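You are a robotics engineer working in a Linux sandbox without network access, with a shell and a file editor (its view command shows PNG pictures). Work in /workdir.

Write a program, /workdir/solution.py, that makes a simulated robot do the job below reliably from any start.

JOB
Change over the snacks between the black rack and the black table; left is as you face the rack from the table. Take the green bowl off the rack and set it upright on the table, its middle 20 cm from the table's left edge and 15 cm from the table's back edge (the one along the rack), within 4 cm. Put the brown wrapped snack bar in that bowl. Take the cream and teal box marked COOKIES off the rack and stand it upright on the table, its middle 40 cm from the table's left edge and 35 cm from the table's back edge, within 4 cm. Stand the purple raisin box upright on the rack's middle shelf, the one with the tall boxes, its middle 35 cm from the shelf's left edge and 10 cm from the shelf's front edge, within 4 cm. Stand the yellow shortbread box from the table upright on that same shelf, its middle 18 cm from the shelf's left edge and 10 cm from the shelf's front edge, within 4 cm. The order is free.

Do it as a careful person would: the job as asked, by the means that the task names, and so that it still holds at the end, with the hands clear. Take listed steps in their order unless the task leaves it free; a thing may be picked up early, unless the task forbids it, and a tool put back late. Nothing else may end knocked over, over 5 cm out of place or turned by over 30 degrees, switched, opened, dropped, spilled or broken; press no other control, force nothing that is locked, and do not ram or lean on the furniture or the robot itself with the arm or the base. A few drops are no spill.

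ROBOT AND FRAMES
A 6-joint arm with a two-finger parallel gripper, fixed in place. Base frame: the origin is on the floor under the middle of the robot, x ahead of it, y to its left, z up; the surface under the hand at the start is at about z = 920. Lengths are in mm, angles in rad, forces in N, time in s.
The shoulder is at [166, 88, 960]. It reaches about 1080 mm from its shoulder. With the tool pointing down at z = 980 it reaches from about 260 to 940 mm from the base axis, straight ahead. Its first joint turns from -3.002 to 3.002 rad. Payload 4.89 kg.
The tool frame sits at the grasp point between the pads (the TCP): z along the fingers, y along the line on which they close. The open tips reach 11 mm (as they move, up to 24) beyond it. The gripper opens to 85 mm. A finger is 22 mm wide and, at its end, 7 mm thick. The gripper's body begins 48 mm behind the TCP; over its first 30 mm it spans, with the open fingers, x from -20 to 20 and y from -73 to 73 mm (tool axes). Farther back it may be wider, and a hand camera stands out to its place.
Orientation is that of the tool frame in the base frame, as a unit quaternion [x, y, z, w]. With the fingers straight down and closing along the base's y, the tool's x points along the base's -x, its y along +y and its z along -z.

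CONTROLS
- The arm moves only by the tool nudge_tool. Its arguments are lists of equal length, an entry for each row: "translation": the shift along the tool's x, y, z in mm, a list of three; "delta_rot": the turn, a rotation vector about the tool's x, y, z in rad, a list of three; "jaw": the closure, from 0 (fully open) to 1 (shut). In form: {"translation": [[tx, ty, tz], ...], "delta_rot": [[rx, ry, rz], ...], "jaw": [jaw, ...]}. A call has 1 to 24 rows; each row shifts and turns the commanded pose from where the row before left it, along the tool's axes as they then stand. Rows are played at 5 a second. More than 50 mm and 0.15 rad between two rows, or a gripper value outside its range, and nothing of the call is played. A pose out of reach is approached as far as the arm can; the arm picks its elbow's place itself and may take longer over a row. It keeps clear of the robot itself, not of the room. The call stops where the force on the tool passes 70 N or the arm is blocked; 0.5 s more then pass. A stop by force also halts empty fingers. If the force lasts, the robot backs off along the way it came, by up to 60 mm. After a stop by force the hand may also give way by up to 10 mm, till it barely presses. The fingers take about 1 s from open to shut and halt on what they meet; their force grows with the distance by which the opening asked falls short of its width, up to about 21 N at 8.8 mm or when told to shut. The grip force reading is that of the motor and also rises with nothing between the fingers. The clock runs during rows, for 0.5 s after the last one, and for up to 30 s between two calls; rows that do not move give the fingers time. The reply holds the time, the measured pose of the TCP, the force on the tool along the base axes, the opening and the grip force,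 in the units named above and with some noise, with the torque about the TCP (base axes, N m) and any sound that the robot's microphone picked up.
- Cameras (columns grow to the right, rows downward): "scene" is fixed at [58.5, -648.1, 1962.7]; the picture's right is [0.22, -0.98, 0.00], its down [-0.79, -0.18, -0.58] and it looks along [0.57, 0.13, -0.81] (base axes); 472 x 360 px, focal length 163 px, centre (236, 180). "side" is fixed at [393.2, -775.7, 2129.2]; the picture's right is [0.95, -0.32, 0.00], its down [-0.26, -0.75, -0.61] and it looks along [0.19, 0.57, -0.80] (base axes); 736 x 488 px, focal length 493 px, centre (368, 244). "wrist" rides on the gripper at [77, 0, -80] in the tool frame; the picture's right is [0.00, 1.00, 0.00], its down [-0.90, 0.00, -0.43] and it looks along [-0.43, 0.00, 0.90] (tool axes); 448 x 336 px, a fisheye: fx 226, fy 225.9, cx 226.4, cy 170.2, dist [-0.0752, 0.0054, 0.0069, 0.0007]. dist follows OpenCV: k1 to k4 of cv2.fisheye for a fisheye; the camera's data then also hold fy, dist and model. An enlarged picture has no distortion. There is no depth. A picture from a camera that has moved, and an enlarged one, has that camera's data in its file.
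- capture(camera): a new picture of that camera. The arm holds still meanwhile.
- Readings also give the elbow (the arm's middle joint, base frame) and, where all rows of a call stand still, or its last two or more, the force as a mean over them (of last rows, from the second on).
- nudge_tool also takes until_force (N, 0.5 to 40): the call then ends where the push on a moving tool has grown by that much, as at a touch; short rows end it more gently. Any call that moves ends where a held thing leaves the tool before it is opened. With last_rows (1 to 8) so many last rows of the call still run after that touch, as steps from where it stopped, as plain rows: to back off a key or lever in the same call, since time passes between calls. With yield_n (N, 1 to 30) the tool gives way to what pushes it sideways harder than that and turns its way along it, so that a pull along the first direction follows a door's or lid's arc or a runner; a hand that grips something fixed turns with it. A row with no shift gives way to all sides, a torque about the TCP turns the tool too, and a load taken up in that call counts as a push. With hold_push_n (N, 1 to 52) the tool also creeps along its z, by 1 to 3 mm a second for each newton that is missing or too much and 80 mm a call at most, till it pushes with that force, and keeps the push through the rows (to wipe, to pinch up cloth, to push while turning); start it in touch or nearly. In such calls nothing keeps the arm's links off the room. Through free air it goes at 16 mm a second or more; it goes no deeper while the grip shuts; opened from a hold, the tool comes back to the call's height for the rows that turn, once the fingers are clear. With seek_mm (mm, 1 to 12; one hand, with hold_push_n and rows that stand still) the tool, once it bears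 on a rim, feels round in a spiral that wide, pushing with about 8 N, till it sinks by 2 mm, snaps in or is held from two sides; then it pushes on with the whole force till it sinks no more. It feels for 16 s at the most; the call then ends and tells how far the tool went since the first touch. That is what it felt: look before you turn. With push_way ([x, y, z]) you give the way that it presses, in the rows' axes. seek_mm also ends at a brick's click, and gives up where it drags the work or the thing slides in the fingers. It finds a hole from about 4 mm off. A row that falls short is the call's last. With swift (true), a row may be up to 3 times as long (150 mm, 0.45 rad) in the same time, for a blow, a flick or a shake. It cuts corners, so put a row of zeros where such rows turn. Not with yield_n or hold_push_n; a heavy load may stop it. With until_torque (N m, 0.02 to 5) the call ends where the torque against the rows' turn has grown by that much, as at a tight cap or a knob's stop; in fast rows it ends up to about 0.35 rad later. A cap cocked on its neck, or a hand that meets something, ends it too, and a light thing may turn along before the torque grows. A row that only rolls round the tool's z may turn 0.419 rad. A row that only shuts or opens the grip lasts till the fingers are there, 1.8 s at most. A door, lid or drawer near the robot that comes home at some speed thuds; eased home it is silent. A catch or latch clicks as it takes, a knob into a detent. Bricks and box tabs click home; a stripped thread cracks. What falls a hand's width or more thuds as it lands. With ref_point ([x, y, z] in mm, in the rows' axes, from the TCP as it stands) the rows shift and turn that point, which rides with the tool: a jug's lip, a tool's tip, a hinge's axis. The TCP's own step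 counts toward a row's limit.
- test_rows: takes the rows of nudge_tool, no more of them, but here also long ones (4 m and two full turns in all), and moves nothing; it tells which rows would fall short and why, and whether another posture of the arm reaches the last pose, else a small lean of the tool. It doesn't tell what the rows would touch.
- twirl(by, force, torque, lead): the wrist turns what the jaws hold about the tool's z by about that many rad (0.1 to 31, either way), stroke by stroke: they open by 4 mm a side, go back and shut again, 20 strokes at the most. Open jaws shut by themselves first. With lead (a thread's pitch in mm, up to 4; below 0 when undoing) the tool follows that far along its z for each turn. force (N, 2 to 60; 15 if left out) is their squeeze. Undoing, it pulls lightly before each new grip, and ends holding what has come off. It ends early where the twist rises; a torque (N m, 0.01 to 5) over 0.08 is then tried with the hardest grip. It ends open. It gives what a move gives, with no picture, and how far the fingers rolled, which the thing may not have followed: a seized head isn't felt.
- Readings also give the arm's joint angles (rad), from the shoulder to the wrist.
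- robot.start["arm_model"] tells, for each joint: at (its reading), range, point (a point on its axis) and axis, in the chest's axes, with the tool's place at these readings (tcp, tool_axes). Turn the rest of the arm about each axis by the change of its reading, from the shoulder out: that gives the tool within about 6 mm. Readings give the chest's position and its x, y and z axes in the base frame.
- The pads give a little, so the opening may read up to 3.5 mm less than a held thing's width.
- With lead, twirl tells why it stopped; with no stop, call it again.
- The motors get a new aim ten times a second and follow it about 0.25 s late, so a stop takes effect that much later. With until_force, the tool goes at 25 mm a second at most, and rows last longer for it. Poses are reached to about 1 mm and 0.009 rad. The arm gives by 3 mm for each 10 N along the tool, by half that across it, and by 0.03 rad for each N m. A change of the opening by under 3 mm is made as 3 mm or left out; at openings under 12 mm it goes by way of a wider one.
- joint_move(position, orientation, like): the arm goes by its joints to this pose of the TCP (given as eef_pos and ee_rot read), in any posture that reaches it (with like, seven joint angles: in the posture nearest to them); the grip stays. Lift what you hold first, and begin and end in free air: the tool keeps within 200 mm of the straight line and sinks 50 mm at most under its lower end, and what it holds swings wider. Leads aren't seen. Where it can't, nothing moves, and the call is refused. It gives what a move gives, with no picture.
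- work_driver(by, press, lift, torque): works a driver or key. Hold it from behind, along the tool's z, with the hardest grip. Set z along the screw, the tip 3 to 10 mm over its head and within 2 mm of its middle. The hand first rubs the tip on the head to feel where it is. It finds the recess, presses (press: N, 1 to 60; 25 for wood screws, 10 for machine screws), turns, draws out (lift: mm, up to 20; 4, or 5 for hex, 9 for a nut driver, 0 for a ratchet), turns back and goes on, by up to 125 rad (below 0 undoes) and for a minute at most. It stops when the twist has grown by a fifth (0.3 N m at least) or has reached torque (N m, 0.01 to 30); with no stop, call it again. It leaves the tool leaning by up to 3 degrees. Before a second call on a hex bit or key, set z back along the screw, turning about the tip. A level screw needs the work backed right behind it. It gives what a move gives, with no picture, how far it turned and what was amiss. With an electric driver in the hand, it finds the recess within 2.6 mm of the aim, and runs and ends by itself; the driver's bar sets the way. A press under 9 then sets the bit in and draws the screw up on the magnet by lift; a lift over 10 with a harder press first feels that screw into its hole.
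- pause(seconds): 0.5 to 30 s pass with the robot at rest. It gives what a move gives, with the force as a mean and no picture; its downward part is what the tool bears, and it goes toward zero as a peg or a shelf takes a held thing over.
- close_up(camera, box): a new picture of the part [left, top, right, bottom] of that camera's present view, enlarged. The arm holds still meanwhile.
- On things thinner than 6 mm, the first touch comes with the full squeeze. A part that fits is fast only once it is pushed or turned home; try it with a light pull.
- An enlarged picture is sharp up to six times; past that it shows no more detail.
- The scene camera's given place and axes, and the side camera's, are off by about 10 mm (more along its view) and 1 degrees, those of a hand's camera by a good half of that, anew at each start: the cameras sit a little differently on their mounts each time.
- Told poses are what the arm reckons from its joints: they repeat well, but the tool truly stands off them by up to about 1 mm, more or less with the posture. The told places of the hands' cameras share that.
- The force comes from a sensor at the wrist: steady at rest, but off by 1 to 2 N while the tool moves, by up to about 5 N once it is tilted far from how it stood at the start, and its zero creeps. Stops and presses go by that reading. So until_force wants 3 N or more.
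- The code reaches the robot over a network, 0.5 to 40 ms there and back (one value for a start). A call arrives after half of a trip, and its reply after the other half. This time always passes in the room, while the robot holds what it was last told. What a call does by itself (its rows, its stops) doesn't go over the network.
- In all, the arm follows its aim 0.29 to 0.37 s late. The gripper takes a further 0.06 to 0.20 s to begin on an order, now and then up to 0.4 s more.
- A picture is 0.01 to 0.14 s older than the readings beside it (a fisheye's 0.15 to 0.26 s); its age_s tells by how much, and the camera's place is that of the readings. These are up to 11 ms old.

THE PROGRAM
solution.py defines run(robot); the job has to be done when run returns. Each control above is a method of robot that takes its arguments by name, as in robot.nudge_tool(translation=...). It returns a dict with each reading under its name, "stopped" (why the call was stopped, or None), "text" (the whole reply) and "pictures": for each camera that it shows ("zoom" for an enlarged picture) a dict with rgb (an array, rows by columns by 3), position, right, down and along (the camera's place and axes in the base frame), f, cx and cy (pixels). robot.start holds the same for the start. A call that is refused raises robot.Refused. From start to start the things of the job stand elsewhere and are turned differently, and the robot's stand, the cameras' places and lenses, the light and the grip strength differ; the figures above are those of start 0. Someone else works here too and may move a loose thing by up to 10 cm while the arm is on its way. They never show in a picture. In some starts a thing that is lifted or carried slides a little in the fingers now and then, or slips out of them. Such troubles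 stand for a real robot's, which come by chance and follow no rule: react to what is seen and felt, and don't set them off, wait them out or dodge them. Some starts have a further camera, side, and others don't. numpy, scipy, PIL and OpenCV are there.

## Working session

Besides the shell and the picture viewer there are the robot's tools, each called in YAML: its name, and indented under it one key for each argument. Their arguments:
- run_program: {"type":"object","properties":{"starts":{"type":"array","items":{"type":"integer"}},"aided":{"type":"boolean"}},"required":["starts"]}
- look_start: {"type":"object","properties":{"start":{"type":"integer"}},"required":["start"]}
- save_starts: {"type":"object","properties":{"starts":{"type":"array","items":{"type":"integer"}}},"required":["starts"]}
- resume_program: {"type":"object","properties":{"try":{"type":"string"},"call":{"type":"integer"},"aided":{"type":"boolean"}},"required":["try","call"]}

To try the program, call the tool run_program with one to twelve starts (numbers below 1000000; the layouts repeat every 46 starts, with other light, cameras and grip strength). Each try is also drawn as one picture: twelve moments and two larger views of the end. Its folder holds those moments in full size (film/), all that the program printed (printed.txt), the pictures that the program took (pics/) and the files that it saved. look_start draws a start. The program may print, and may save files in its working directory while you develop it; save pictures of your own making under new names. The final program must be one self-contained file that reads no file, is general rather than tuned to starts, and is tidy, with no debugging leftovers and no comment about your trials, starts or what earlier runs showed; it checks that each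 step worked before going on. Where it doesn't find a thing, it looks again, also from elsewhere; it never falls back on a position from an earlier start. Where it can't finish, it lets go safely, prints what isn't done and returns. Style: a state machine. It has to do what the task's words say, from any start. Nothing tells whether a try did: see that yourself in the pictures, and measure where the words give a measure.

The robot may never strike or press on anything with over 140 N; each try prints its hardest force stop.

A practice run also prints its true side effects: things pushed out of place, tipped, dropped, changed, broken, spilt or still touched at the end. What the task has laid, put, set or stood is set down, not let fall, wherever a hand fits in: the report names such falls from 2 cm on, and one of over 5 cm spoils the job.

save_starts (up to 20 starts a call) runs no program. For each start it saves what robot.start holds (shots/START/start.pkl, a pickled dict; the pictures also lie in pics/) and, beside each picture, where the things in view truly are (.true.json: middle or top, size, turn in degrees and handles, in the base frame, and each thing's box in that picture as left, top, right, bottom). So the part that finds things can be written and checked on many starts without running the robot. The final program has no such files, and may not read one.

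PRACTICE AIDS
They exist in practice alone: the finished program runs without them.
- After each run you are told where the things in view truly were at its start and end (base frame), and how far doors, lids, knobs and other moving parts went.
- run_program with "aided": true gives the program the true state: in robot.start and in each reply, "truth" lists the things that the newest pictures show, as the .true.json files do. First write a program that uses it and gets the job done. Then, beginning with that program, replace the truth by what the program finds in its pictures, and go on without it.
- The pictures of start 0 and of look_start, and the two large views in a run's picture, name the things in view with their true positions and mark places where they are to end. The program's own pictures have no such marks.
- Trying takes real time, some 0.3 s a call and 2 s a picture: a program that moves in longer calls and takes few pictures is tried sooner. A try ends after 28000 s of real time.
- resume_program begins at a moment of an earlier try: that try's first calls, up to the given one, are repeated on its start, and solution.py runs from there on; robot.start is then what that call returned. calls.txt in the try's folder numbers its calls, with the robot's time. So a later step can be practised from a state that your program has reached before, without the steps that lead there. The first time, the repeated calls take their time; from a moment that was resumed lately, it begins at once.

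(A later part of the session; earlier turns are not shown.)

```bash
cd /workdir; cat src/46_sight.py src/40_eyes.py; cat ih6.py ih7.py
```

```text
class Eyes:
    """Keeps the hand camera's views, and reads the furniture and the things from them."""
    TABLE_TOP = Shape(np.stack(grid((0, TABLE_LENGTH), (-TABLE_DEPTH, 0), (TABLE_Z - 1, TABLE_Z)), 1), 14)
    VIEWS_TO_TUNE = 16
    LEAST_MERIT, SURE_MERIT = 1.1, 1.38

    def __init__(self, driver, things):
        self.driver, self.arm, self.things = driver, driver.arm, things
        pictures = driver.reading["pictures"]
        self.overview, self.first_views = View(pictures["scene"]), [View(pictures["wrist"], driver.opening)]
        self.last_views, self.mount, self.cast, self.tuned_with = [], np.zeros(6), None, 0

    def capture(self, opening=None):
        self.driver.rest()
        view = View(self.driver.robot.capture(camera="wrist")["pictures"]["wrist"], opening)
        view.camera = self.arm.base * view.told * mount_error(self.mount)
        return view

    def snap(self):
        """A view of the room, which is kept."""
        view = self.capture(self.driver.opening)
        self.last_views = self.last_views[-3:] + [view]
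        if len(self.first_views) < self.VIEWS_TO_TUNE:
            self.first_views.append(view)
        return view

    def stand_in(self, base):
        self.arm.stand_in(base)
        for view in self.first_views + self.last_views:
            view.camera = base * view.told * mount_error(self.mount)

    def find_room(self):
        """Finds the table with no knowledge of where it is; tells whether that worked."""
        self.stand_in(Pose(np.zeros(3)))
        self.stand_in(find_table([self.overview] + self.first_views))
        return self.fit_table() > 0.68

    def fit_table(self):
        """Puts the table's edges on those in the pictures; tells how well they fit."""
        fits = [settle(self.TABLE_TOP, Pose(np.zeros(3)), self.first_views, [SHELF] + RACK[1:] + STOCK[3:],
                       level_moves(700), vec(300, -400, TABLE_Z), spans, lambda view: 1 - np.clip(view.greenness * 10, 0, 1))
                for spans in ((50, 18, 7, 3), (16, 6, 3))]
        error, fit, _ = max(fits, key=lambda fit: fit[1])
        self.stand_in(error.inverse() * self.arm.base)
        return fit

    def tune(self):
        """Works out the camera's mount, the table's place and the colour cast; tells whether all agree."""
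        self.mount, self.tuned_with = calibrate(self.first_views, self.mount), len(self.first_views)
        self.stand_in(self.arm.base)
        tones = np.concatenate([top_tones(view, TABLE_Z) for view in self.first_views])
        self.cast = np.median(tones - tones[:, 1:2], 0)
        return self.fit_table() > 0.76

    def neighbours(self, thing):
        """The blocks of the other standing things whose places are known."""
        return [other.block() for other in self.things
                if other is not thing and other.pose is not None and not other.doubt and not isinstance(other, Bar)]

    def search(self, thing, views, places):
        """The pose over the places that suits the thing best, or None; and whether that is beyond doubt."""
        if self.tuned_with < len(self.first_views):
            self.tune()
        finder, neighbours = Finder(thing, self.cast), self.neighbours(thing)
        best, merit = None, self.LEAST_MERIT
        for attitude in thing.attitudes:
            poses = finder.guesses(places, attitude, views, SCREENS + neighbours)
            if thing.pose is not None and abs(thing.pose.R[2] @ attitude[2]) > 0.8:
                poses.append(thing.resting(thing.pose))
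            for pose in poses:
                pose, worth = finder.refine(pose, views, SCREENS + neighbours)
                if worth > merit and least_gap(pose.apply(finder.inside)[None], 0, neighbours + STOCK)[0] > -4:
                    best, merit = pose, worth
            if merit > self.SURE_MERIT:
                break
        return best, merit > self.SURE_MERIT

    def follow(self, thing, view, held=()):
        """The thing's pose if a close view bears it out, else one near it that fits the view, else None."""
        finder, blocks = Finder(thing, self.cast), SCREENS + self.neighbours(thing) + list(held)
        own = finder.fit_edges(thing.pose, [view], blocks, (5, 2))[1]
        places = places_near(thing.pose.p, 115)
        shifted = Pose(places + UP * (thing.pose.p[2] - thing.top), np.tile(thing.pose.R, (len(places), 1, 1)))
        rivals = unlike_best(shifted, finder.silhouette(shifted, [view], thing.top, blocks)[0])
        rivals = [finder.fit_edges(pose, [view], blocks) for pose in rivals]
        rivals = [(pose, fit) for pose, fit, count in rivals if count > 20 and thing.strayed(pose) > 16]
        rival, fit = max(rivals + [(None, 0.95)], key=lambda rival: rival[1])
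        return thing.pose if own > max(0.85, fit - 0.18) else rival

    def in_hand(self, box, hold, before, view):
        """The hold on a box that may have slid and swung down between the pads since an earlier view of it."""
        tool, likeness = self.driver.tool, Finder(box, self.cast).likeness(TABLE_Z)
        shape, palm = Shape(box.corners() * [1, 1 - 3 / box.width, 1], 7), Block(tool * Pose([0, 0, -100]), [60, 150, 100])
        pose, axis = tool * hold, tool.R[:, 1]
        faces, normals = box.narrow_faces()

        def looks(view, pose):
            points = pose.apply(faces)
            facing = (unit(view.camera.p - points) * (normals @ pose.R.T)).sum(1) > 0.2
            return pick(cv2.GaussianBlur(view.tones.min(-1), (0, 0), 2), view.project(points)), facing & view.shows(points)

        old, was_shown = looks(before, before.camera * view.camera.inverse() * pose)
        moves, found = np.kron(np.diag([1, 1 / 110]), tool.R.T), []
        for turn, drop in zip(*grid(rad([0, 22, 44, 66]) * np.sign(np.cross(pose.p - tool.p, axis)[2]), [0, 25, 50])):
            guess = Pose(tool.p - UP * drop, rotation(axis * turn)) * pose.shifted(-tool.p)
            for span in (20 if turn or drop else 6, 8, 3):
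                for free, span in (([0, 2, 4], span), ([1, 3, 5], 2)):
                    guess, fit, count = settle(shape, guess, [view], [palm], moves[free], tool.p, [span], likeness)
            for option in [guess] if found else [pose, guess]:
                new, shown = looks(view, option)
                both = shown & was_shown
                alike = np.corrcoef(old[both], new[both])[0, 1] if both.sum() > 40 else 0.2
                if not found or (count > 15 and box.block(option).distance(tool.backed(-8).p) < 12):
                    found.append((fit + 0.4 * alike, option))
        best = max(found, key=lambda entry: entry[0])[1]
        shift = np.linalg.norm(best.apply(box.corners()) - pose.apply(box.corners()), axis=1).max()
        return hold if shift < 16 else tool.inverse() * best

    def way_up(self, box, views):
        """By its print, 1 if a box is the right way up in its pose, -1 if it is upside down, 0 if the views don't tell."""
        z, x = np.meshgrid(np.linspace(0.44, -0.44, 50), np.linspace(-0.45, 0.45, 60), indexing="ij")
        matches = [(0.0, 0.0)]
        for view in views:
            side = np.sign((view.camera.p - box.pose.p) @ box.pose.R[:, 1])
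            face = box.pose.apply(np.stack([-side * x, side / 2 + 0 * x, z], -1) * box.size)
            sight = view.camera.p - face.mean((0, 1))
            if (side * box.pose.R[:, 1] @ sight / (sight @ sight) > 1 / 1300
                    and view.shows(face, SCREENS + self.neighbours(box)).mean() > 0.9):
                seen = cv2.resize(pick(view.tones, view.project(face)).min(-1), (12, 10), interpolation=cv2.INTER_AREA)
                matches.append([max(np.corrcoef(seen.ravel()[::way], face.ravel())[0, 1] for face in box.prints)
                                for way in (1, -1)])
        upright, upside_down = np.max(matches, 0)
        return np.sign(upright - upside_down) * (max(upright, upside_down) > 0.6 and abs(upright - upside_down) > 0.15)

    def misses(self, thing, views):
        """Whether views that were taken for something else show that the thing has gone from its place."""
        views = [view for view in views if np.linalg.norm(view.camera.p - thing.pose.p) < 600]
        finder = Finder(thing, self.cast)
        _, fit, count = settle(finder.fine, thing.pose, views, SCREENS + self.neighbours(thing),
                               level_moves(thing.size[0] / 2), thing.pose.p, (12, 4))
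        return count > 70 and fit < 0.58

    def finds_in(self, bowl, bar, views):
        """Whether the bowl shows the bar's colours within."""
        inside = bowl.pose.apply(bowl.rings(24, [(10, 25), (24, 25), (38, 28)]))
        return Finder(bar, self.cast).coverage(lambda view: inside, views, bowl.top, SCREENS)[0][0] > 0.15


# ----------------------------------------------------------------------------
# Pictures
# ----------------------------------------------------------------------------
def pick(image, pixels):
    """Samples an image between its pixels."""
    flat = np.clip(pixels.reshape(-1, 2), -9, 9999).astype(np.float32)
    count = len(flat)
    flat = np.pad(flat, ((0, 1024 - count % 1024), (0, 0))).reshape(-1, 1024, 2)
    values = cv2.remap(image, flat, None, cv2.INTER_LINEAR, borderMode=cv2.BORDER_REPLICATE)
    return values.reshape(-1, *image.shape[2:])[:count].reshape(*pixels.shape[:-1], *image.shape[2:])


class View:
    """A picture with its camera. One from the hand knows which of its pixels show the hand itself."""

    def __init__(self, picture, opening=None):
        self.rgb = np.ascontiguousarray(picture["rgb"])
        self.told = Pose(picture["position"], np.stack([picture["right"], picture["down"], picture["along"]], 1))
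        self.camera = self.told
        self.focal, self.centre = vec(picture["f"], picture.get("fy", picture["f"])), vec(picture["cx"], picture["cy"])
        self.angles = np.linspace(0, 1.45, 600)
        if picture.get("model") == "fisheye":
            self.radii = self.angles * np.polyval([*picture["dist"][::-1], 1], self.angles ** 2)
        else:
            self.radii = np.tan(self.angles)
        self.free = np.zeros(self.rgb.shape[:2], np.float32)
        self.free[3:-3, 3:-3] = 1
        if opening is not None:
            self._mask_hand(opening)

    def _mask_hand(self, opening):
        rows, columns = np.indices(self.free.shape)
        rays = self.rays(np.stack([columns, rows], -1))
        balls = hand_balls(opening)
        for (*centre, _), radius in zip(balls, balls[:, 3] + 3):
            centre = (centre - CAMERA_ON_HAND.p) @ CAMERA_ON_HAND.R
            if centre[2] > radius:
                self.free[rays @ centre > np.sqrt(centre @ centre - radius ** 2)] = 0
        self.free[3:] = np.minimum.accumulate(self.free[3:], axis=0)
        self.free[np.hypot(columns - self.centre[0], rows - self.centre[1]) > 0.96 * self.focal[0]] = 0

    def project(self, points):
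        local = (points - self.camera.p) @ self.camera.R
        off_axis = np.hypot(local[..., 0], local[..., 1]) + 1e-9
        radius = np.interp(np.arctan2(off_axis, local[..., 2]), self.angles, self.radii, right=99)
        return local[..., :2] * (radius / off_axis)[..., None] * self.focal + self.centre

    def rays(self, pixels):
        """The directions of pixels in the camera's own frame."""
        offset = (pixels - self.centre) / self.focal
        angle = np.interp(np.linalg.norm(offset, axis=-1), self.radii, self.angles)[..., None]
        return np.concatenate([unit(offset) * np.sin(angle), np.cos(angle)], -1)

    def shows(self, points, blocks=()):
        """True for points that are in the picture and hidden neither by the hand nor by a block."""
        shown = pick(self.free, self.project(points)) > 0.99
        for block in blocks:
            shown[shown] = ~block.crosses(self.camera.p, points[shown])
        return shown

    @cached_property
    def tones(self):
        """The logarithm of the colours: shade and colour cast only shift it."""
        return np.log(cv2.GaussianBlur(self.rgb.astype(np.float32), (0, 0), 0.7) + 10)

    @cached_property
    def burnt(self):
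        """For each colour of each pixel, whether it is too bright for the camera."""
        return np.clip((self.tones - np.float32(np.log(240))) * 12, 0, 1)

    @cached_property
    def greenness(self):
        """How much greener each pixel is than the greyest parts of the picture."""
        green = cv2.GaussianBlur(self.tones @ np.float32([-0.35, 1, -0.65]), (0, 0), 1)
        return green - np.float32(np.percentile(green[self.free > 0], 12))

    @cached_property
    def features(self):
        grey = cv2.cvtColor(self.rgb, cv2.COLOR_RGB2GRAY)
        spots, marks = cv2.SIFT_create(600, contrastThreshold=0.012).detectAndCompute(grey, self.free.astype(np.uint8))
        return self.rays(np.array([spot.pt for spot in spots]).reshape(-1, 2)), marks


MOUNT_LIMITS = vec(24, 24, 24, 8, 8, 8)


def mount_error(values):
    """A shift, and a turn given by how far it moves a point 200 mm away."""
    return Pose(values[:3], rotation(values[3:6] / 200))


def calibrate(views, start):
    """How the hand camera sits off its told place, from features that several views have in common."""
    pairs = []
    for i, j in combinations(range(len(views)), 2):
        (rays_a, marks_a), (rays_b, marks_b) = views[i].features, views[j].features
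        if min(len(rays_a), len(rays_b)) > 1 and np.linalg.norm(views[i].told.p - views[j].told.p) > 40:
            for best, second in cv2.BFMatcher().knnMatch(marks_a, marks_b, 2):
                if best.distance < 0.78 * second.distance:
                    pairs.append((i, j, *rays_a[best.queryIdx], *rays_b[best.trainIdx]))
    if len(pairs) < 30:
        return start
    pairs = np.array(pairs)
    told = Pose([view.told.p for view in views], [view.told.R for view in views])
    first, second = pairs[:, :2].T.astype(int)

    def misses(values):
        cameras = told * mount_error(values)
        a, b = ((cameras.R[k] @ rays[..., None])[..., 0] for k, rays in ((first, pairs[:, 2:5]), (second, pairs[:, 5:])))
        baseline = unit(cameras.p[second] - cameras.p[first])
        across_a, across_b = np.cross(baseline, a), np.cross(baseline, b)
        off_plane = (across_a * b).sum(1) / np.sqrt((across_a ** 2 + across_b ** 2).sum(1) + 1e-3)
        return np.concatenate([views[0].focal[0] * off_plane, np.tile(values / 25, 3)])

    def solved(values, scales):
        for scale in scales:
            result = least_squares(misses, values, bounds=(-MOUNT_LIMITS, MOUNT_LIMITS), loss="cauchy", f_scale=scale)
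            values = result.x
        return result

    results = solved(np.zeros(6), (3, 1, 0.4)), solved(np.zeros(6), (0.8, 0.4)), solved(0.99 * start, (0.4,))
    return min(results, key=lambda result: result.cost).x


def find_table(views):
    """The base's rough pose in the room: the table is a grey oblong amid the green of floor and walls."""
    cell, count = 12.0, 360
    x, y = grid(*[(np.arange(count) - count / 2) * cell] * 2)
    plane = np.stack([x, y, 0 * x + TABLE_Z], 1).reshape(count, count, 3)
    plans = []
    for view in views:
        shown = view.shows(plane) & (np.linalg.norm(plane - view.camera.p, axis=-1) < 4 * (view.camera.p[2] - TABLE_Z))
        green = np.clip(pick(view.greenness, view.project(plane)), 0, 0.13)
        plans.append(np.where(shown, green, np.nan).astype(np.float32))
    long, deep = round(TABLE_LENGTH / cell), round(TABLE_DEPTH / cell)
    left, back = (count // 2 + a.astype(int) for a in grid(np.arange(8, 55), np.arange(0, deep)))
    right, front = left + long, back - deep
    found = []
    for yaw in rad(np.arange(0, 360, 2.0)):
        turn = cv2.getRotationMatrix2D((count / 2, count / 2), np.degrees(yaw), 1)
        turned = np.array([cv2.warpAffine(plan, turn, plan.shape, borderValue=np.nan) for plan in plans])
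        rise_x, rise_y = (np.nansum(np.roll(turned, -2, axis) - np.roll(turned, 2, axis), 0) for axis in (1, 2))
        ends, sides = np.cumsum(rise_x, 1), np.cumsum(rise_y, 0)
        floor = np.nansum(np.maximum(turned - 0.06, 0), 0).cumsum(0).cumsum(1)
        score = (ends[right, back] - ends[right, front] - ends[left, back] + ends[left, front]
                 + sides[right, back] - sides[left, back] - sides[right, front] + sides[left, front]
                 - 0.12 * (floor[right, back] - floor[left, back] - floor[right, front] + floor[left, front]))
        i = np.argmax(score)
        found.append((score[i], yaw, count / 2 - left[i], count / 2 - back[i]))
    _, yaw, x, y = max(found)
    return Pose(vec(x, y, 0) * cell, about_z(yaw))
from vh import *
def build(rx):
    C=[]
    for name in RUNS:
        if not re.search(rx,name): continue
        r=Run(name); ref=None
        for i,l in enumerate(r.L):
            if not i or not l.get('hold') or not l['thing'].endswith('box'): continue
            rd=l['reading']; tool=r.base*Pose(rd['eef_pos'],Rotation.from_quat(rd['ee_rot']).as_matrix())
            v=View(l['pic']); v.camera=r.V[i].camera
            if l['state']=='take': ref=(v,Pose(*l['hold'])); continue
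            if 'before' not in l: continue
            t=l['alltruth'][l['thing']]; c=r.base.apply(vec(*t['centre'])[None])[0]
            C.append(dict(name=name[4:],i=i,box=l['thing'],tool=(tool.p,tool.R),reading=rd,base=(r.base.p,r.base.R),cast=r.E.cast,pic=l['pic'],cam=(v.camera.p,v.camera.R),rpic=dict(ref[0].pic) if 0 else r.L[[k for k in range(i) if k and r.L[k]['state']=='take'][-1]]['pic'],rcam=(ref[0].camera.p,ref[0].camera.R),hold=(ref[1].p,ref[1].R),c=c,tilt=t.get('tilt',0),start=name))
    return C
if __name__=='__main__':
    C=build(sys.argv[1]); pickle.dump(C,open('ih.pkl','wb')); print(len(C))
from offl import *
import os
C=pickle.load(open('ih.pkl','rb')); T={t.name:t for t in job_things()}
def views(c):
    a=View(c['rpic']); a.camera=Pose(*c['rcam']); b=View(c['pic']); b.camera=Pose(*c['cam']); return a,b
def truth(c):
    tool=Pose(*c['tool']); pose=tool*Pose(*c['hold']); axis=tool.R[:,1]*np.sign(np.cross(pose.p-tool.p,tool.R[:,1])[2])
    a=rad(np.arange(-10,90,.5)); R=rotation(np.outer(a,axis))@pose.R; t=np.degrees(np.arccos(R[:,2,2].clip(-1,1)))
    k=np.argmin(np.abs(t-c['tilt'])+.02*np.abs(np.degrees(a))+5*(a<-.02)); return Pose(c['c'],R[k]),np.degrees(a[k])
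def evaluate(f,sel=slice(None),show=18):
    E=[]; t0=time.time()
    for c in C[sel]:
        box=T[c['box']]; tool=Pose(*c['tool']); hold=Pose(*c['hold']); a,b=views(c); tp,ang=truth(c)
        p=f(box,tool,hold,a,b,c['cast']); e=np.linalg.norm(p.apply(box.corners())-tp.apply(box.corners()),axis=1).max(); E.append(e)
        if e>show: print('  ',c['name'],c['i'],box.name[:5],'true turn %.0f shift %.0f'%(ang,np.linalg.norm((tool*hold).p-tp.p)),'err %.0f'%e,((p.p-tp.p)@tool.R).round(),'dturn %.0f'%np.degrees(rotvec(p.R@tp.R.T)@tool.R[:,1]))
    print(len(E),np.percentile(E,[50,75,90,95,100]).round(),'%.2fs'%((time.time()-t0)/len(E)))
def est(box,tool,hold,before,view,cast,turns=range(0,80,13),drops=(0,18,36,54),W=.4,first=14,LK=1):
        likeness = Finder(box, cast).likeness(TABLE_Z) if LK else lambda v:None
        shape, palm = Shape(box.corners() * [1, 1 - 3 / box.width, 1], 7), Block(tool * Pose([0, 0, -100]), [60, 150, 100])
        pose, axis = tool * hold, tool.R[:, 1]
        faces, normals = box.narrow_faces()
        def looks(view, pose):
            points = pose.apply(faces)
            facing = (unit(view.camera.p - points) * (normals @ pose.R.T)).sum(1) > 0.2
            return pick(cv2.GaussianBlur(view.tones.min(-1), (0, 0), 2), view.project(points)), facing & view.shows(points)
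        old, was_shown = looks(before, before.camera * view.camera.inverse() * pose)
        moves, found = np.kron(np.diag([1, 1 / 110]), tool.R.T), []
        for turn, drop in zip(*grid(rad(turns) * np.sign(np.cross(pose.p - tool.p, axis)[2]), drops)):
            guess = Pose(tool.p - UP * drop, rotation(axis * turn)) * pose.shifted(-tool.p)
            for span in (first if turn or drop else 6, 7, 3):
                for free, span in (([0, 2, 4], span), ([1, 3, 5], 2)):
                    guess, fit, count = settle(shape, guess, [view], [palm], moves[free], tool.p, [span], likeness)
            for option in [guess] if found else [pose, guess]:
                new, shown = looks(view, option)
                both = shown & was_shown
                alike = np.corrcoef(old[both], new[both])[0, 1] if both.sum() > 40 else 0.2
                if not found or (count > 15 and box.block(option).distance(tool.backed(-8).p) < 12):
                    found.append((fit + W * alike, option))
        return max(found, key=lambda entry: entry[0])[1]
if __name__=='__main__':
    evaluate(est)
```

```bash
cd /workdir; cat src/00_head.py src/15_room.py src/30_plan.py
```

```text
"""Changes over the snacks between the rack and the table.

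The hand camera finds the furniture and the things, a model of the arm plans every grip and path,
and a state machine (class Job) carries the steps out and checks each of them.

Lengths are in mm and angles in rad. Once the furniture is found, everything is reckoned in the room
frame: its origin is on the floor under the table's back left corner, x runs to the right along the
back edge, y towards the rack and z up.
"""
from collections import Counter
from functools import cached_property
from itertools import combinations
from types import SimpleNamespace

import cv2
import numpy as np
from scipy.ndimage import maximum_filter1d, uniform_filter1d
from scipy.optimize import least_squares
from scipy.sparse.csgraph import dijkstra
from scipy.spatial import ConvexHull
from scipy.spatial.distance import cdist
from scipy.spatial.transform import Rotation

FAR_ENOUGH = 60.0
JOINT_LEVERS = np.array([700.0, 650, 500, 300, 260, 110])


# ----------------------------------------------------------------------------
# The furniture, in the room frame, and the things of the job
# ----------------------------------------------------------------------------
TABLE_Z, TABLE_LENGTH, TABLE_DEPTH = 920.0, 1475.0, 829.0
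SHELF_Z, SHELF_LEFT, SHELF_FRONT = 1265.0, -81.0, 39.0
POSTS, POST_Y = (-72.0, 778.0), 45.0

TABLE = Block.spanning((0, TABLE_LENGTH), (-TABLE_DEPTH, 0), (0, TABLE_Z))
SHELF = Block.spanning((-90, 795), (34, 650), (1224, SHELF_Z))
RACK = [Block.spanning((-90, 795), (34, 650), (0, 957)), Block.spanning((-90, 795), (34, 650), (1538, 2300)),
        Block.spanning((300, 795), (10, 100), (1578, 1700))]
RACK += [Drum(Pose([x, POST_Y, 1150]), [42, 42, 2300]) for x in POSTS]
# Where the stock on the shelf and the gear on the table are kept.
STOCK = [Block.spanning((632, 700), (45, 245), (SHELF_Z, 1430)), Block.spanning((-20, 400), (465, 650), (SHELF_Z, 1490)),
         Block.spanning((400, 795), (350, 650), (SHELF_Z, 1490)), Block.spanning((0, 120), (-670, -390), (900, 955)),
         Block.spanning((790, TABLE_LENGTH), (-TABLE_DEPTH, -400), (TABLE_Z, 1000))]
FURNITURE = [TABLE, SHELF] + RACK + STOCK
# Where a thing that has not been seen yet may stand.
UNSEEN_ON_TABLE = Block.spanning((40, 760), (-560, 0), (TABLE_Z, TABLE_Z + 140))
UNSEEN_ON_SHELF = Block.spanning((60, 640), (30, 470), (SHELF_Z, SHELF_Z + 140))

# The two broad faces of the cookie, the shortbread and the raisin box, upright, from dark (0) to pale (9).
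PRINTS = np.array([[list(map(int, face)) for face in row.split()] for row in """
    877787787879 420688888889   444432234444 354444444444   144455454441 988888888889
    887777687878 654888888889   333332222333 588888888886   011111111110 666666665555
    978888888889 338889988899   211101001112 699999999997   375666677673 788899984432
    999888889999 677789821079   312112011112 699988899997   243444444442 789989984443
    978978989879 889889975699   455565444444 598888888996   110000112343 899989994433
    765766767767 889889999999   888988887777 588888888886   887667789789 888999984432
    866756767768 789888888889   999887789999 588777778885   987554567999 788888884432
    878878888878 788888788889   999766689999 466664545543   864445745888 688878873322
    232222222332 777777777788   988767788999 454451111111   875665454788 222255553111
    122220000233 777777777777   888778888888 454440000001   777777777667 000165563221
    """.strip().splitlines()], np.float32).swapaxes(0, 1)


def top_under(point):
    return SHELF_Z if point[2] > SHELF_Z and point[1] > SHELF_FRONT - 10 else TABLE_Z


class Thing:
    """A loose thing. Its axes: x along its length, y through its thickness, z up when it stands upright.

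    Its hues are the logarithms of red over green and blue over green; pale tells how much white belongs to it.
    """
    attitudes, pad_give = [np.eye(3)], 0.3

    def __init__(self, name, size, hues, pale, top, goal):
        self.name, self.size, self.hues, self.pale = name, vec(*size), np.array(hues), pale
        self.top, self.goal, self.width = top, goal and vec(*goal), size[1]
        self.pose, self.doubt = None, 0.0

    @property
    def pose(self):
        return self._pose

    @pose.setter
    def pose(self, pose):
        self._pose = pose
        if pose is not None:
            self.top = top_under(pose.p)

    def block(self, pose=None):
        return Block(pose or self.pose, self.size)

    def whereabouts(self):
        """A block that holds the thing, wherever it may be."""
        if self.pose is None:
            return UNSEEN_ON_SHELF if self.on_shelf else UNSEEN_ON_TABLE
        if self.doubt:
            return Block(Pose(self.pose.p, about_z(self.pose.yaw)), self.size + vec(2, 2, 0) * self.doubt)
        return self.block()

    def corners(self):
        return np.stack(grid(*np.outer(self.size, [-0.5, 0.5])), 1)

    def outline(self):
        """Points on the edges, in the thing's own frame."""
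        points = np.stack(grid(*[np.linspace(-0.5, 0.5, int(side / 28) + 2) for side in self.size]), 1)
        return points[(np.abs(points) > 0.49).sum(1) >= 2] * self.size

    @property
    def on_shelf(self):
        return self.top == SHELF_Z

    @property
    def upright(self):
        return self.pose.tilt < 0.2

    def strayed(self, before):
        """How far the thing's outline now lies from where it lay in an earlier pose."""
        return np.abs(self.block(before).distance(self.pose.apply(self.outline()))).max()

    def resting(self, pose):
        """The pose in which the thing comes to rest when it is let go in another."""
        k = np.argmax(np.abs(pose.R[2]))
        turn = np.cross(pose.R[:, k] * np.sign(pose.R[2, k]), UP)
        return Pose([*pose.p[:2], top_under(pose.p) + self.size[k] / 2],
                    rotation(unit(turn) * np.arcsin(np.linalg.norm(turn))) @ pose.R)

    def standing_at(self, places, yaws):
        return Pose(places + UP * self.size[2] / 2, about_z(yaws))


class Box(Thing):
    attitudes = [np.eye(3), rotation([np.pi / 2, 0, 0]), rotation([0, np.pi / 2, 0])]
    grip_force, pad_give, open_to, run_up = 13.0, 2.2, FULL_OPENING, 75.0

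    def __init__(self, *details, prints):
        super().__init__(*details)
        self.prints = prints

    @property
    def release_to(self):
        return self.width + 32

    def narrow_faces(self):
        """Points on the four narrow faces, and their normals."""
        points = np.stack(grid(np.linspace(-1, 1, 60), np.linspace(-0.7, 0.7, 9), np.linspace(-1, 1, 60)), 1)
        normals = np.trunc(points)
        keep = np.abs(normals).sum(1) == 1
        return points[keep] * self.size / 2, normals[keep]


class Bar(Thing):
    grip_force, open_to, run_up, release_to = 10.0, 74.0, 70.0, 50.0

    def corners(self):
        """A pillow, widest at its seams."""
        return np.concatenate([super().corners() * [0.74, 0.7, 1], super().corners()[::2] * [1, 1, 0]])


class Bowl(Thing):
    PROFILE = np.array([(31, 0), (45, 9), (57, 23), (66, 38), (71, 49)], float)
    WALL_SLOPE = rad(62)
    grip_force, open_to, run_up, release_to = None, 38.0, 50.0, 34.0

    def __init__(self, *details):
        super().__init__(*details)
        self.width = 5.0

    def block(self, pose=None):
        return Drum(pose or self.pose, self.size)

    def strayed(self, before):
        return np.linalg.norm(self.pose.p - before.p)

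    def contains(self, pose):
        if pose is None or self.pose is None:
            return False
        return np.hypot(*(pose.p - self.pose.p)[:2]) < 45 and abs(pose.p[2] - self.pose.p[2]) < 45

    def rings(self, count, profile):
        ring = heading(np.linspace(0, 2 * np.pi, count, endpoint=False))
        return np.concatenate([ring * r + UP * (z - self.size[2] / 2) for r, z in profile])

    def corners(self):
        return self.rings(36, self.PROFILE)

    def outline(self):
        return self.rings(16, self.PROFILE[::2])


def on_shelf(from_left, from_front):
    return SHELF_LEFT + from_left, SHELF_FRONT + from_front, SHELF_Z


def job_things():
    """The things in the order in which they are best moved."""
    green, teal, yellow, purple, brown = (-0.38, -0.21), (-0.8, 0), (0.16, -0.7), (0.4, 0.33), (0.24, -0.27)
    return [Bowl("green bowl", (142, 142, 49), [green], 0.25, SHELF_Z, (200, -150, TABLE_Z)),
            Box("cookie box", (162, 37, 124), [teal], 1.0, SHELF_Z, (400, -350, TABLE_Z), prints=PRINTS[:2]),
            Box("shortbread box", (150, 45, 75), [yellow], 0.4, TABLE_Z, on_shelf(180, 100), prints=PRINTS[2:4]),
            Box("raisin box", (98, 36, 135), [purple], 0.4, TABLE_Z, on_shelf(350, 100), prints=PRINTS[4:]),
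            Bar("snack bar", (125, 34, 21), [brown], 0.3, TABLE_Z, None)]


# ----------------------------------------------------------------------------
# Grips, places and viewpoints
# ----------------------------------------------------------------------------
class Options:
    """Equally long stacks of candidates that are filtered and sorted together."""

    def __init__(self, **stacks):
        self.__dict__.update(stacks)

    def __getitem__(self, index):
        return Options(**{name: stack[index] for name, stack in vars(self).items()})

    def __len__(self):
        return len(self.cost)

    def cheapest_first(self):
        return self[np.argsort(self.cost, kind="stable")[:np.isfinite(self.cost).sum()]]


def crowding(gap, least, ample):
    """A cost that grows as a gap shrinks from ample to least, and forbids less."""
    with np.errstate(invalid="ignore"):
        return np.where(gap >= least, 30 * np.clip((ample - gap) / (ample - least), 0, 1) ** 2, np.inf)


def hand_gap(tools, opening, block):
    balls = hand_balls(opening)
    return (block.distance(tools.apply(balls[:, :3])) - balls[:, 3]).min(-1)


def box_grips(thing):
    """Grips across the thickness of a box that stands on a narrow side.

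    A grip is: tool (where the fingers close), way_in (their direction), hold (the thing in the tool
    frame once they have closed) and cost. A skewed grip turns the box as the fingers close.
    """
    pose = thing.pose
    lengthwise = np.cross(pose.R[:, 1], UP)
    if np.linalg.norm(lengthwise) < 0.9:
        return None
    length, height = np.abs(unit(lengthwise) @ pose.R) @ thing.size, np.abs(pose.R[2]) @ thing.size
    end, skew, dip, roll, inset, depth = grid(
        [0, np.pi], rad([0, -8, 8, -16, 16, -24, 24]), rad(np.r_[12:30:3, 30:76:5]), [0, np.pi],
        [18, 24, 32, 42, 56, length / 2], [12, 20, 30, 40, 50])
    azimuth = np.arctan2(lengthwise[1], lengthwise[0]) + end
    point = pose.p - heading(azimuth) * (length / 2 - inset)[:, None] + UP * (height / 2 - depth)[:, None]
    tool, square = Pose(point, aim(azimuth + skew, dip, roll)), Pose(point, aim(azimuth, dip, roll))
    lever = np.abs(length / 2 - inset - 5 * np.cos(dip))
    bite = depth + tip_reach(thing.width) * np.sin(dip) + 11 * np.cos(dip)
    cost = 0.008 * lever ** 2 + 0.04 * np.degrees(skew) ** 2 + 2 * (roll > 0)
    cost += np.interp(bite, [20, 42, 60], [84, 18, 0])
    cost += crowding(np.minimum(hand_gap(tool, FULL_OPENING, thing.block()), 99), 5, 10)
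    knuckles = square.apply(vec(0, 0, -28) + np.outer([-11, 11], [1, 0, 0]))
    cost[(palm_gap(square, thing) < 5) | (thing.block().distance(knuckles).min(1) < 0)] = np.inf
    way_in = unit(tool.R[..., 2] * [1, 1, 0.25 if thing.on_shelf else 1])
    return Options(tool=tool, way_in=way_in, hold=square.inverse() * pose, cost=cost)


def palm_gap(tools, thing):
    """The gap between a gripped thing and the hand, fingers aside."""
    balls = hand_balls(thing.width)
    balls = balls[balls[:, 2] < -50]
    return (thing.block().distance(tools.apply(balls[:, :3])) - balls[:, 3]).min(-1)


def box_pinches(thing):
    """Slanted pinches low on an end of an upright box, for one that offers no square grip."""
    pose, (length, thickness, height) = thing.pose, thing.size
    end, skew, dip, roll, level = grid([0, np.pi], rad(np.arange(-57.5, 58, 2.5)), rad(np.arange(5, 33, 2.5)),
                                       [0, np.pi], [0.36, 0.5, 0.68])
    azimuth, slant, side = pose.yaw + end, np.abs(skew), np.where(skew >= 0, 1, -1)[:, None]
    corner = pose.p - heading(azimuth) * length / 2 + heading(azimuth + np.pi / 2) * side * thickness / 2
    cover = np.clip((FULL_OPENING - 10 - thickness / np.cos(slant)) / np.maximum(np.tan(slant), 1e-3), 5, 30)
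    across = np.minimum((thickness / np.cos(slant) + cover * np.tan(slant)) / 2, 39)
    way_in = heading(azimuth + skew)
    rise = UP * (height * (level - 0.5))[:, None]
    point = corner + way_in * (cover - 11)[:, None] - heading(azimuth + skew + np.pi / 2) * side * across[:, None]
    square = Pose(pose.p - heading(azimuth) * (length / 2 - 20 + 12 * slant[:, None]) + rise, aim(azimuth, dip, roll))
    cost = np.degrees(slant) + 0.15 * np.maximum(np.degrees(slant) - 42, 0) ** 2 + 12 * level
    return Options(tool=Pose(point + rise, aim(azimuth + skew, dip, roll)), way_in=way_in,
                   hold=square.inverse() * pose, cost=cost)


def box_strokes(thing):
    """Strokes of the shut fingers that catch the far corner of a box's end and swing that end forward."""
    pose, (length, thickness, height) = thing.pose, thing.size
    end, skew, dip, roll, level, cover = grid([0, np.pi], rad(np.arange(-76, 77, 2.5)), rad(np.arange(5, 33, 2.5)),
                                              rad([0, 90, 180, 270]), [35, 48, 62], [12, 18, 26])
    azimuth, side = pose.yaw + end, np.sign(skew)
    corner = pose.p - heading(azimuth) * length / 2 + heading(azimuth + side * np.pi / 2) * thickness / 2
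    way_in = heading(azimuth + skew)
    tips = corner + way_in * cover[:, None] + heading(azimuth + skew + side * np.pi / 2) * 19
    tool = Pose(tips + UP * (level - height / 2)[:, None], aim(azimuth + skew, dip, roll)).backed(tip_reach(0 * dip))
    cost = np.degrees(np.abs(skew)) + 0.1 * level - cover + 12 * np.cos(roll) ** 2
    cost[(hand_gap(tool, 0, thing.block()) < 3) | (np.abs(skew) < rad(35))] = np.inf
    return Options(tool=tool, way_in=way_in, pull=heading(azimuth - side * rad(70)) * 85, cost=cost)


def bar_grips(bar):
    """Grips from above on the middle of the bar."""
    if abs(bar.pose.R[2, 1]) > 0.5:
        return None
    end, skew, dip, slide = grid([0, np.pi], rad([0, -10, 10, -20, 20, -30, 30]),
                                 rad([45, 55, 65, 75, 90, 105, 115, 125]), [0, -15, 15, -28, 28])
    azimuth = bar.pose.yaw + end
    axes, square = aim(azimuth + skew, dip, 0), aim(azimuth, dip, 0)
    tips = bar.pose.p + bar.pose.R[:, 0] * slide[:, None] + UP * (11 * np.abs(np.cos(dip)) - 6)[:, None]
    point = tips - axes[..., 2] * tip_reach(bar.width)
    cost = 0.3 * np.abs(np.degrees(dip) - 90) + 0.05 * np.degrees(skew) ** 2 + 0.6 * np.abs(slide)
    return Options(tool=Pose(point, axes), way_in=axes[..., 2], hold=Pose(point, square).inverse() * bar.pose, cost=cost)


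def bowl_grips(bowl):
    """Grips on the bowl's wall, one finger inside and one outside; the wall swings parallel to them."""
    if not bowl.upright:
        return None
    azimuth, dip, roll = grid(rad(np.arange(0, 360, 5)), rad(np.arange(28, 63, 3.4)), [np.pi / 2, -np.pi / 2])
    wall = bowl.pose.p - heading(azimuth) * 62 + UP * (36 - bowl.size[2] / 2)
    tool = Pose(wall, aim(azimuth, dip, roll)).backed(9 + 0 * dip)
    square = Pose(wall, aim(azimuth, Bowl.WALL_SLOPE, roll)).backed(9 + 0 * dip)
    return Options(tool=tool, way_in=tool.R[..., 2], hold=square.inverse() * bowl.pose,
                   cost=0.03 * np.degrees(Bowl.WALL_SLOPE - dip) ** 2)


class Planner:
    def __init__(self, driver, things):
        self.driver, self.arm, self.things = driver, driver.arm, things
        self.bowl, self.bar = things[0], things[-1]

    def blocks(self, *but):
        """All that is in the room, but for the given things and blocks."""
        if self.bowl in but and self.bowl.contains(self.bar.pose):
            but += (self.bar,)
        return ([block for block in FURNITURE if block not in but]
                + [thing.whereabouts() for thing in self.things if thing not in but])

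    def space(self, opening, *but):
        return Space(self.arm, self.blocks(*but), opening)

    def carrying(self, thing, hold, *load_may_touch, sag=0.0):
        """The space for the hand with a thing in it, which may have slid down in the fingers by sag."""
        outline = thing.outline()
        outline[outline[:, 2] < 0] -= UP * sag
        return Space(self.arm, self.blocks(thing), thing.width, hold.apply(outline), self.blocks(thing, *load_may_touch))

    def grips(self, thing, pinch=False):
        """The grips that the arm can make, best first, each with a pose before it and one after it."""
        maker = box_pinches if pinch else {Bowl: bowl_grips, Bar: bar_grips, Box: box_grips}[type(thing)]
        grips = maker(thing)
        if grips is None:
            return []
        grips = grips.cheapest_first()
        opening = thing.open_to
        grips.before = grips.tool.shifted(-grips.way_in * thing.run_up)
        grips.cost += crowding(self.space(opening, thing, TABLE).gaps_at(grips.tool), 5, 18)
        grips.cost[hand_gap(grips.tool, opening, TABLE) < 3] = np.inf
        if thing is self.bowl and thing.contains(self.bar.pose):
            grips.cost += 3 * crowding(hand_gap(grips.tool, opening, self.bar.block()), -20, 15)
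        grips.cost[Space(self.arm, [TABLE], opening).gaps_at(grips.tool.shifted(UP * 10)) < 12] = np.inf
        grips = grips.cheapest_first()
        grips.cost += crowding(self.space(opening).gaps_at(grips.before), 7, 20)
        grips.cost += self.strain(self.arm.inverse(grips.tool))
        return grips.cheapest_first()

    def strain(self, q):
        """A cost for postures with little room to move on."""
        to_stop = np.minimum(q - self.arm.low, self.arm.high - q).min(1)
        cost = crowding(q[:, 2], 0.14, 0.5) + crowding(to_stop, 0.04, 0.15) + crowding(np.sin(q[:, 4]), 0.25, 0.4)
        folded = np.fmax([-0.5 - q[:, 1], q[:, 2] - 2.4, (q[:, 4] - 2.35) * np.sin(q[:, 5]) ** 2], 0)
        return cost / 3 + 40 * folded.sum(0)

    def lift_off(self, thing, tool, hold, low=False):
        """The pose to which a gripped thing is first raised."""
        support = SHELF if thing.on_shelf else TABLE
        space = self.carrying(thing, hold, support, *([self.bowl] if isinstance(thing, Bar) else []))
        rise, back = grid([10] if low else [10, 16, 24, 32, 42, 52], [0, 12, 25, 45])
        tools = Pose(tool.p + UP * rise[:, None] + unit((self.arm.pivot - tool.p) * [1, 1, 0]) * back[:, None],
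                     np.tile(tool.R, (len(rise), 1, 1)))
        q = self.arm.inverse(tools)
        cost = crowding(space.gaps(q), 2, 22) + self.strain(q) - 0.5 * rise + 0.15 * back
        return tools[np.argmin(cost)] if np.isfinite(cost).any() else None

    def way_out(self, thing):
        """A pose straight back from the thing that the hand is at, reached without nearing anything else."""
        tool, space = self.driver.tool, self.space(thing.open_to, thing)
        back = -tool.R[:, 2]
        for distance in (90, 55, 25):
            for way in (back + 0.3 * UP, back, back * [1, 1, 0.3], back * [1, 1, 0], UP):
                goal = tool.shifted(unit(way) * distance)
                path = space.straight(tool, goal)
                if path is not None and space.gaps(path).min() > min(space.gaps(path[0])[0] - 1, 8):
                    return goal
        return None

    def goal_poses(self, thing):
        """Poses in which the thing has reached its goal, and what each costs."""
        if isinstance(thing, Bar):
            yaw = rad(np.arange(0, 360, 15))
            places = self.bowl.pose.p + UP * 19 - heading(yaw) * 8
            return Pose(places, about_z(yaw) @ rotation([0, rad(20), 0])), 0 * yaw
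        yaw, dx, dy = grid(rad(np.arange(0, 360, 10)), [0, -13, 13], [0, -13, 13])
        return thing.standing_at(thing.goal + np.stack([dx, dy, 0 * dx], 1), yaw), np.hypot(dx, dy) * 1.2

    def places(self, thing, hold, poses, cost, joints, low=False, swung=None):
        """Of the poses for a held thing, those that the arm can set it down in and draw back from.

        A thing that hangs in a swung hold first touches with its lowest edge, and is then rolled into the given hold.
        """
        support, swung = SHELF if poses.p[0, 2] > SHELF_Z else TABLE, swung or hold
        touched = [self.bowl] if isinstance(thing, Bar) else []
        places = Options(pose=poses, tool=poses * hold.inverse(), cost=cost.copy())
        q = self.arm.inverse(places.tool)
        places.cost += self.strain(q) + 0.008 * np.linalg.norm((q - joints) * JOINT_LEVERS, axis=1)
        places = places.cheapest_first()
        opening = thing.release_to
        down = Space(self.arm, self.blocks(thing, *touched), opening, hold.apply(thing.outline()),
                     self.blocks(thing, support, *touched))
        places.cost += crowding(down.gaps_at(places.tool), 6, 24)
        places = places.cheapest_first()
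        corners = (places.tool * swung).apply(thing.corners())
        lowest = np.arange(len(places)), np.argmin(corners[..., 2], 1)
        places.edge = places.pose.apply(thing.corners())[lowest]
        places.touch = places.tool.shifted(places.edge - corners[lowest])
        rises = vec(10) if low else vec(90, 52, 26) if support is TABLE and isinstance(thing, Box) else vec(52, 40, 26)
        raised = self.carrying(thing, swung, support)
        costs = [crowding(raised.gaps_at(places.touch.shifted(UP * rise)), 7, 20) + 8 * i for i, rise in enumerate(rises)]
        places.above = places.touch.shifted(np.outer(rises[np.argmin(costs, 0)], UP))
        places.cost += np.min(costs, 0)
        way_out = places.tool.R[..., 2] * [1, 1, 0.3 if support is SHELF and not isinstance(thing, Bowl) else 1]
        places.after = places.tool.shifted(-unit(way_out) * 70)
        places.cost += crowding(self.space(opening, thing).gaps_at(places.after), 7, 20)
        return places.cheapest_first()

    def carry_route(self, thing, hold, start, place, low=False):
        goal = self.arm.inverse(place.above)[0]
        if low:
            return self.carrying(thing, hold, SHELF).route(start, goal, 12)
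        for sag in (24, 0):
            path = self.carrying(thing, hold, sag=sag).route(start, goal, 22)
            if path is not None:
                return path
        return None

    def transfer(self, thing, poses, cost, pinch=False):
        """The best way to take the thing to one of the poses, or None."""
        grips = self.grips(thing, pinch)
        if not len(grips):
            return None
        kinds = np.c_[grips.tool.R[:, 2], np.sign(grips.hold.R[:, 2, 0]) * isinstance(thing, Box)]
        for detail in (kinds, np.c_[kinds, np.round(grips.hold.p / 25)]):
            firsts = np.sort(np.unique(np.round(detail, 2), axis=0, return_index=True)[1])
            for total, grip, place in self.pairs(thing, grips[firsts[:150]], poses, cost, pinch):
                raised = self.lift_off(thing, grip.tool, grip.hold, pinch)
                if raised is None:
                    continue
                if self.carry_route(thing, grip.hold, self.arm.inverse(raised)[0], place, pinch) is None:
                    continue
                path = self.space(thing.open_to).route(self.driver.joints, self.arm.inverse(grip.before)[0])
                if path is not None:
                    return SimpleNamespace(grip=grip, path=path, poses=poses, pose_cost=cost, low=pinch, place=place,
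                                           cost=total, troubles=0, shifts=0)
        return None

    def stroke(self, thing):
        """The best way to swing round a box that the fingers cannot take as it stands, or None."""
        strokes = box_strokes(thing).cheapest_first()
        strokes.cost += self.strain(self.arm.inverse(strokes.tool))
        strokes.before = strokes.tool.shifted(-strokes.way_in * thing.run_up)
        for name, space in (("tool", self.space(0, thing)), ("before", self.space(FULL_OPENING, thing))):
            for share in (0, 1):
                strokes = strokes.cheapest_first()
                strokes.cost += crowding(space.gaps_at(getattr(strokes, name).shifted(share * strokes.pull)), 6, 18)
        strokes = strokes.cheapest_first()
        for stroke in (strokes[i] for i in range(min(len(strokes), 3))):
            path = self.space(FULL_OPENING).route(self.driver.joints, self.arm.inverse(stroke.before)[0])
            if path is not None:
                return SimpleNamespace(stroke=stroke, grip=None, path=path)
        return None

    def pairs(self, thing, grips, poses, cost, low, count=3):
        """The few best pairs of a grip and a place, by the sum of their costs."""
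        pairs = []
        for i in range(len(grips)):
            grip = grips[i]
            if len(pairs) == count and grip.cost + cost.min() + 6 > pairs[-1][0]:
                break
            places = self.places(thing, grip.hold, poses, cost, self.arm.inverse(grip.tool)[0], low)
            if len(places):
                pairs = sorted(pairs + [(grip.cost + places.cost[0], grip, places[0])], key=lambda p: p[0])[:count]
        return pairs

    def parking_poses(self, thing, top):
        """Poses on a top from which it is easy to take the thing on; one that is not upright may be stood on an end."""
        if top == SHELF_Z:
            x, y, turn = grid(np.arange(300, 520, 35), [135, 160], rad(np.arange(0, 360, 10)))
        else:
            x, y, turn = grid(np.arange(200, 620, 80), np.arange(-600, -140, 90), rad(np.arange(0, 360, 20)))
        places = np.stack([x, y, 0 * x + top], 1)
        offset = places - self.arm.pivot
        bearing = np.arctan2(offset[:, 1], offset[:, 0])
        facing = wrap(turn - (rad(72) if top == SHELF_Z else bearing), np.pi)
        cost = 0.03 * np.degrees(facing) ** 2 + 0.1 * np.abs(np.hypot(offset[:, 0], offset[:, 1]) - 650)
        cost += 0.03 * np.linalg.norm((places - thing.pose.p)[:, :2], axis=1)
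        if top == TABLE_Z:
            hand = places[:, None] - heading(bearing + facing)[:, None] * vec(130, 230)[:, None] + np.outer([100, 140], UP)
            cost += crowding(least_gap(hand, 50, self.blocks(thing, TABLE)), -40, 50) * 2
            for other in self.things:
                if other is not thing and other.goal is not None and other.goal[2] == top:
                    cost[np.linalg.norm(places - other.goal, axis=1) < 190] = np.inf
        pitch, index = grid([0] if thing.upright else [0, np.pi / 2, -np.pi / 2], np.argsort(cost)[:250])
        index = index.astype(int)
        axes = about_z(turn[index]) @ rotation(np.outer(pitch, [0, 1, 0]))
        top_away = (axes[..., 2] * heading(bearing[index])).sum(1)
        poses = Pose(places[index] + np.outer(np.abs(axes[:, 2]) @ thing.size / 2, UP), axes)
        return poses, cost[index] + 50 * np.abs(pitch) + 20 * top_away

    def viewpoints(self, target, distance, space, hidden, least, taken, side=None):
        """Postures, best first, from which the hand camera sees a point freely and unlike in the views taken."""
        azimuth, dip, roll, scale, aside = grid(rad(np.arange(-150, 180, 15)), rad(np.arange(0, 116, 11.5)),
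                                                rad([0, 80, -80, 165, -165]), [0.8, 1, 1.25, 1.55], [-0.3, -0.1])
        axes = aim(azimuth, dip, roll)
        sight = unit(axes @ CAMERA_ON_HAND.R[:, 2] + (axes @ CAMERA_ON_HAND.R[:, 1]) * aside[:, None])
        eye = target - sight * (distance * scale)[:, None]
        q = self.arm.inverse(Pose(eye - axes @ CAMERA_ON_HAND.p, axes))
        cost = (self.strain(q) + 50 * np.abs(np.log(scale)) + 0.7 * np.degrees(np.arccos(-sight[:, 2]))
                + 0.015 * np.linalg.norm((q - self.driver.joints) * JOINT_LEVERS, axis=1))
        cost += 25 * (target[2] > SHELF_Z) * (1 - unit(sight[:, :2])[:, 1]) + (0 if side is None else 90 * sight @ side)
        for view in taken:
            cost += 40 * np.clip(1 - np.linalg.norm(eye - view.camera.p, axis=1) / (0.45 * distance), 0, 1)
            cost += 12 * np.clip(axes[..., 1] @ view.camera.R[:, 0], 0, 1)
        views = Options(q=q, eye=eye, cost=cost).cheapest_first()
        ray = views.eye[:, None] + np.linspace(0, 0.8, 16)[:, None] * (target - views.eye)[:, None]
        unsure = [thing for thing in self.things if thing.pose is None or thing.doubt]
        views.cost += crowding(least_gap(ray, 0, self.blocks(*hidden, *unsure)), 15, 50)
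        views = views.cheapest_first()[:2500]
        views.cost += crowding(space.gaps(views.q), least, FAR_ENOUGH) / 2
        return views.cheapest_first()
```

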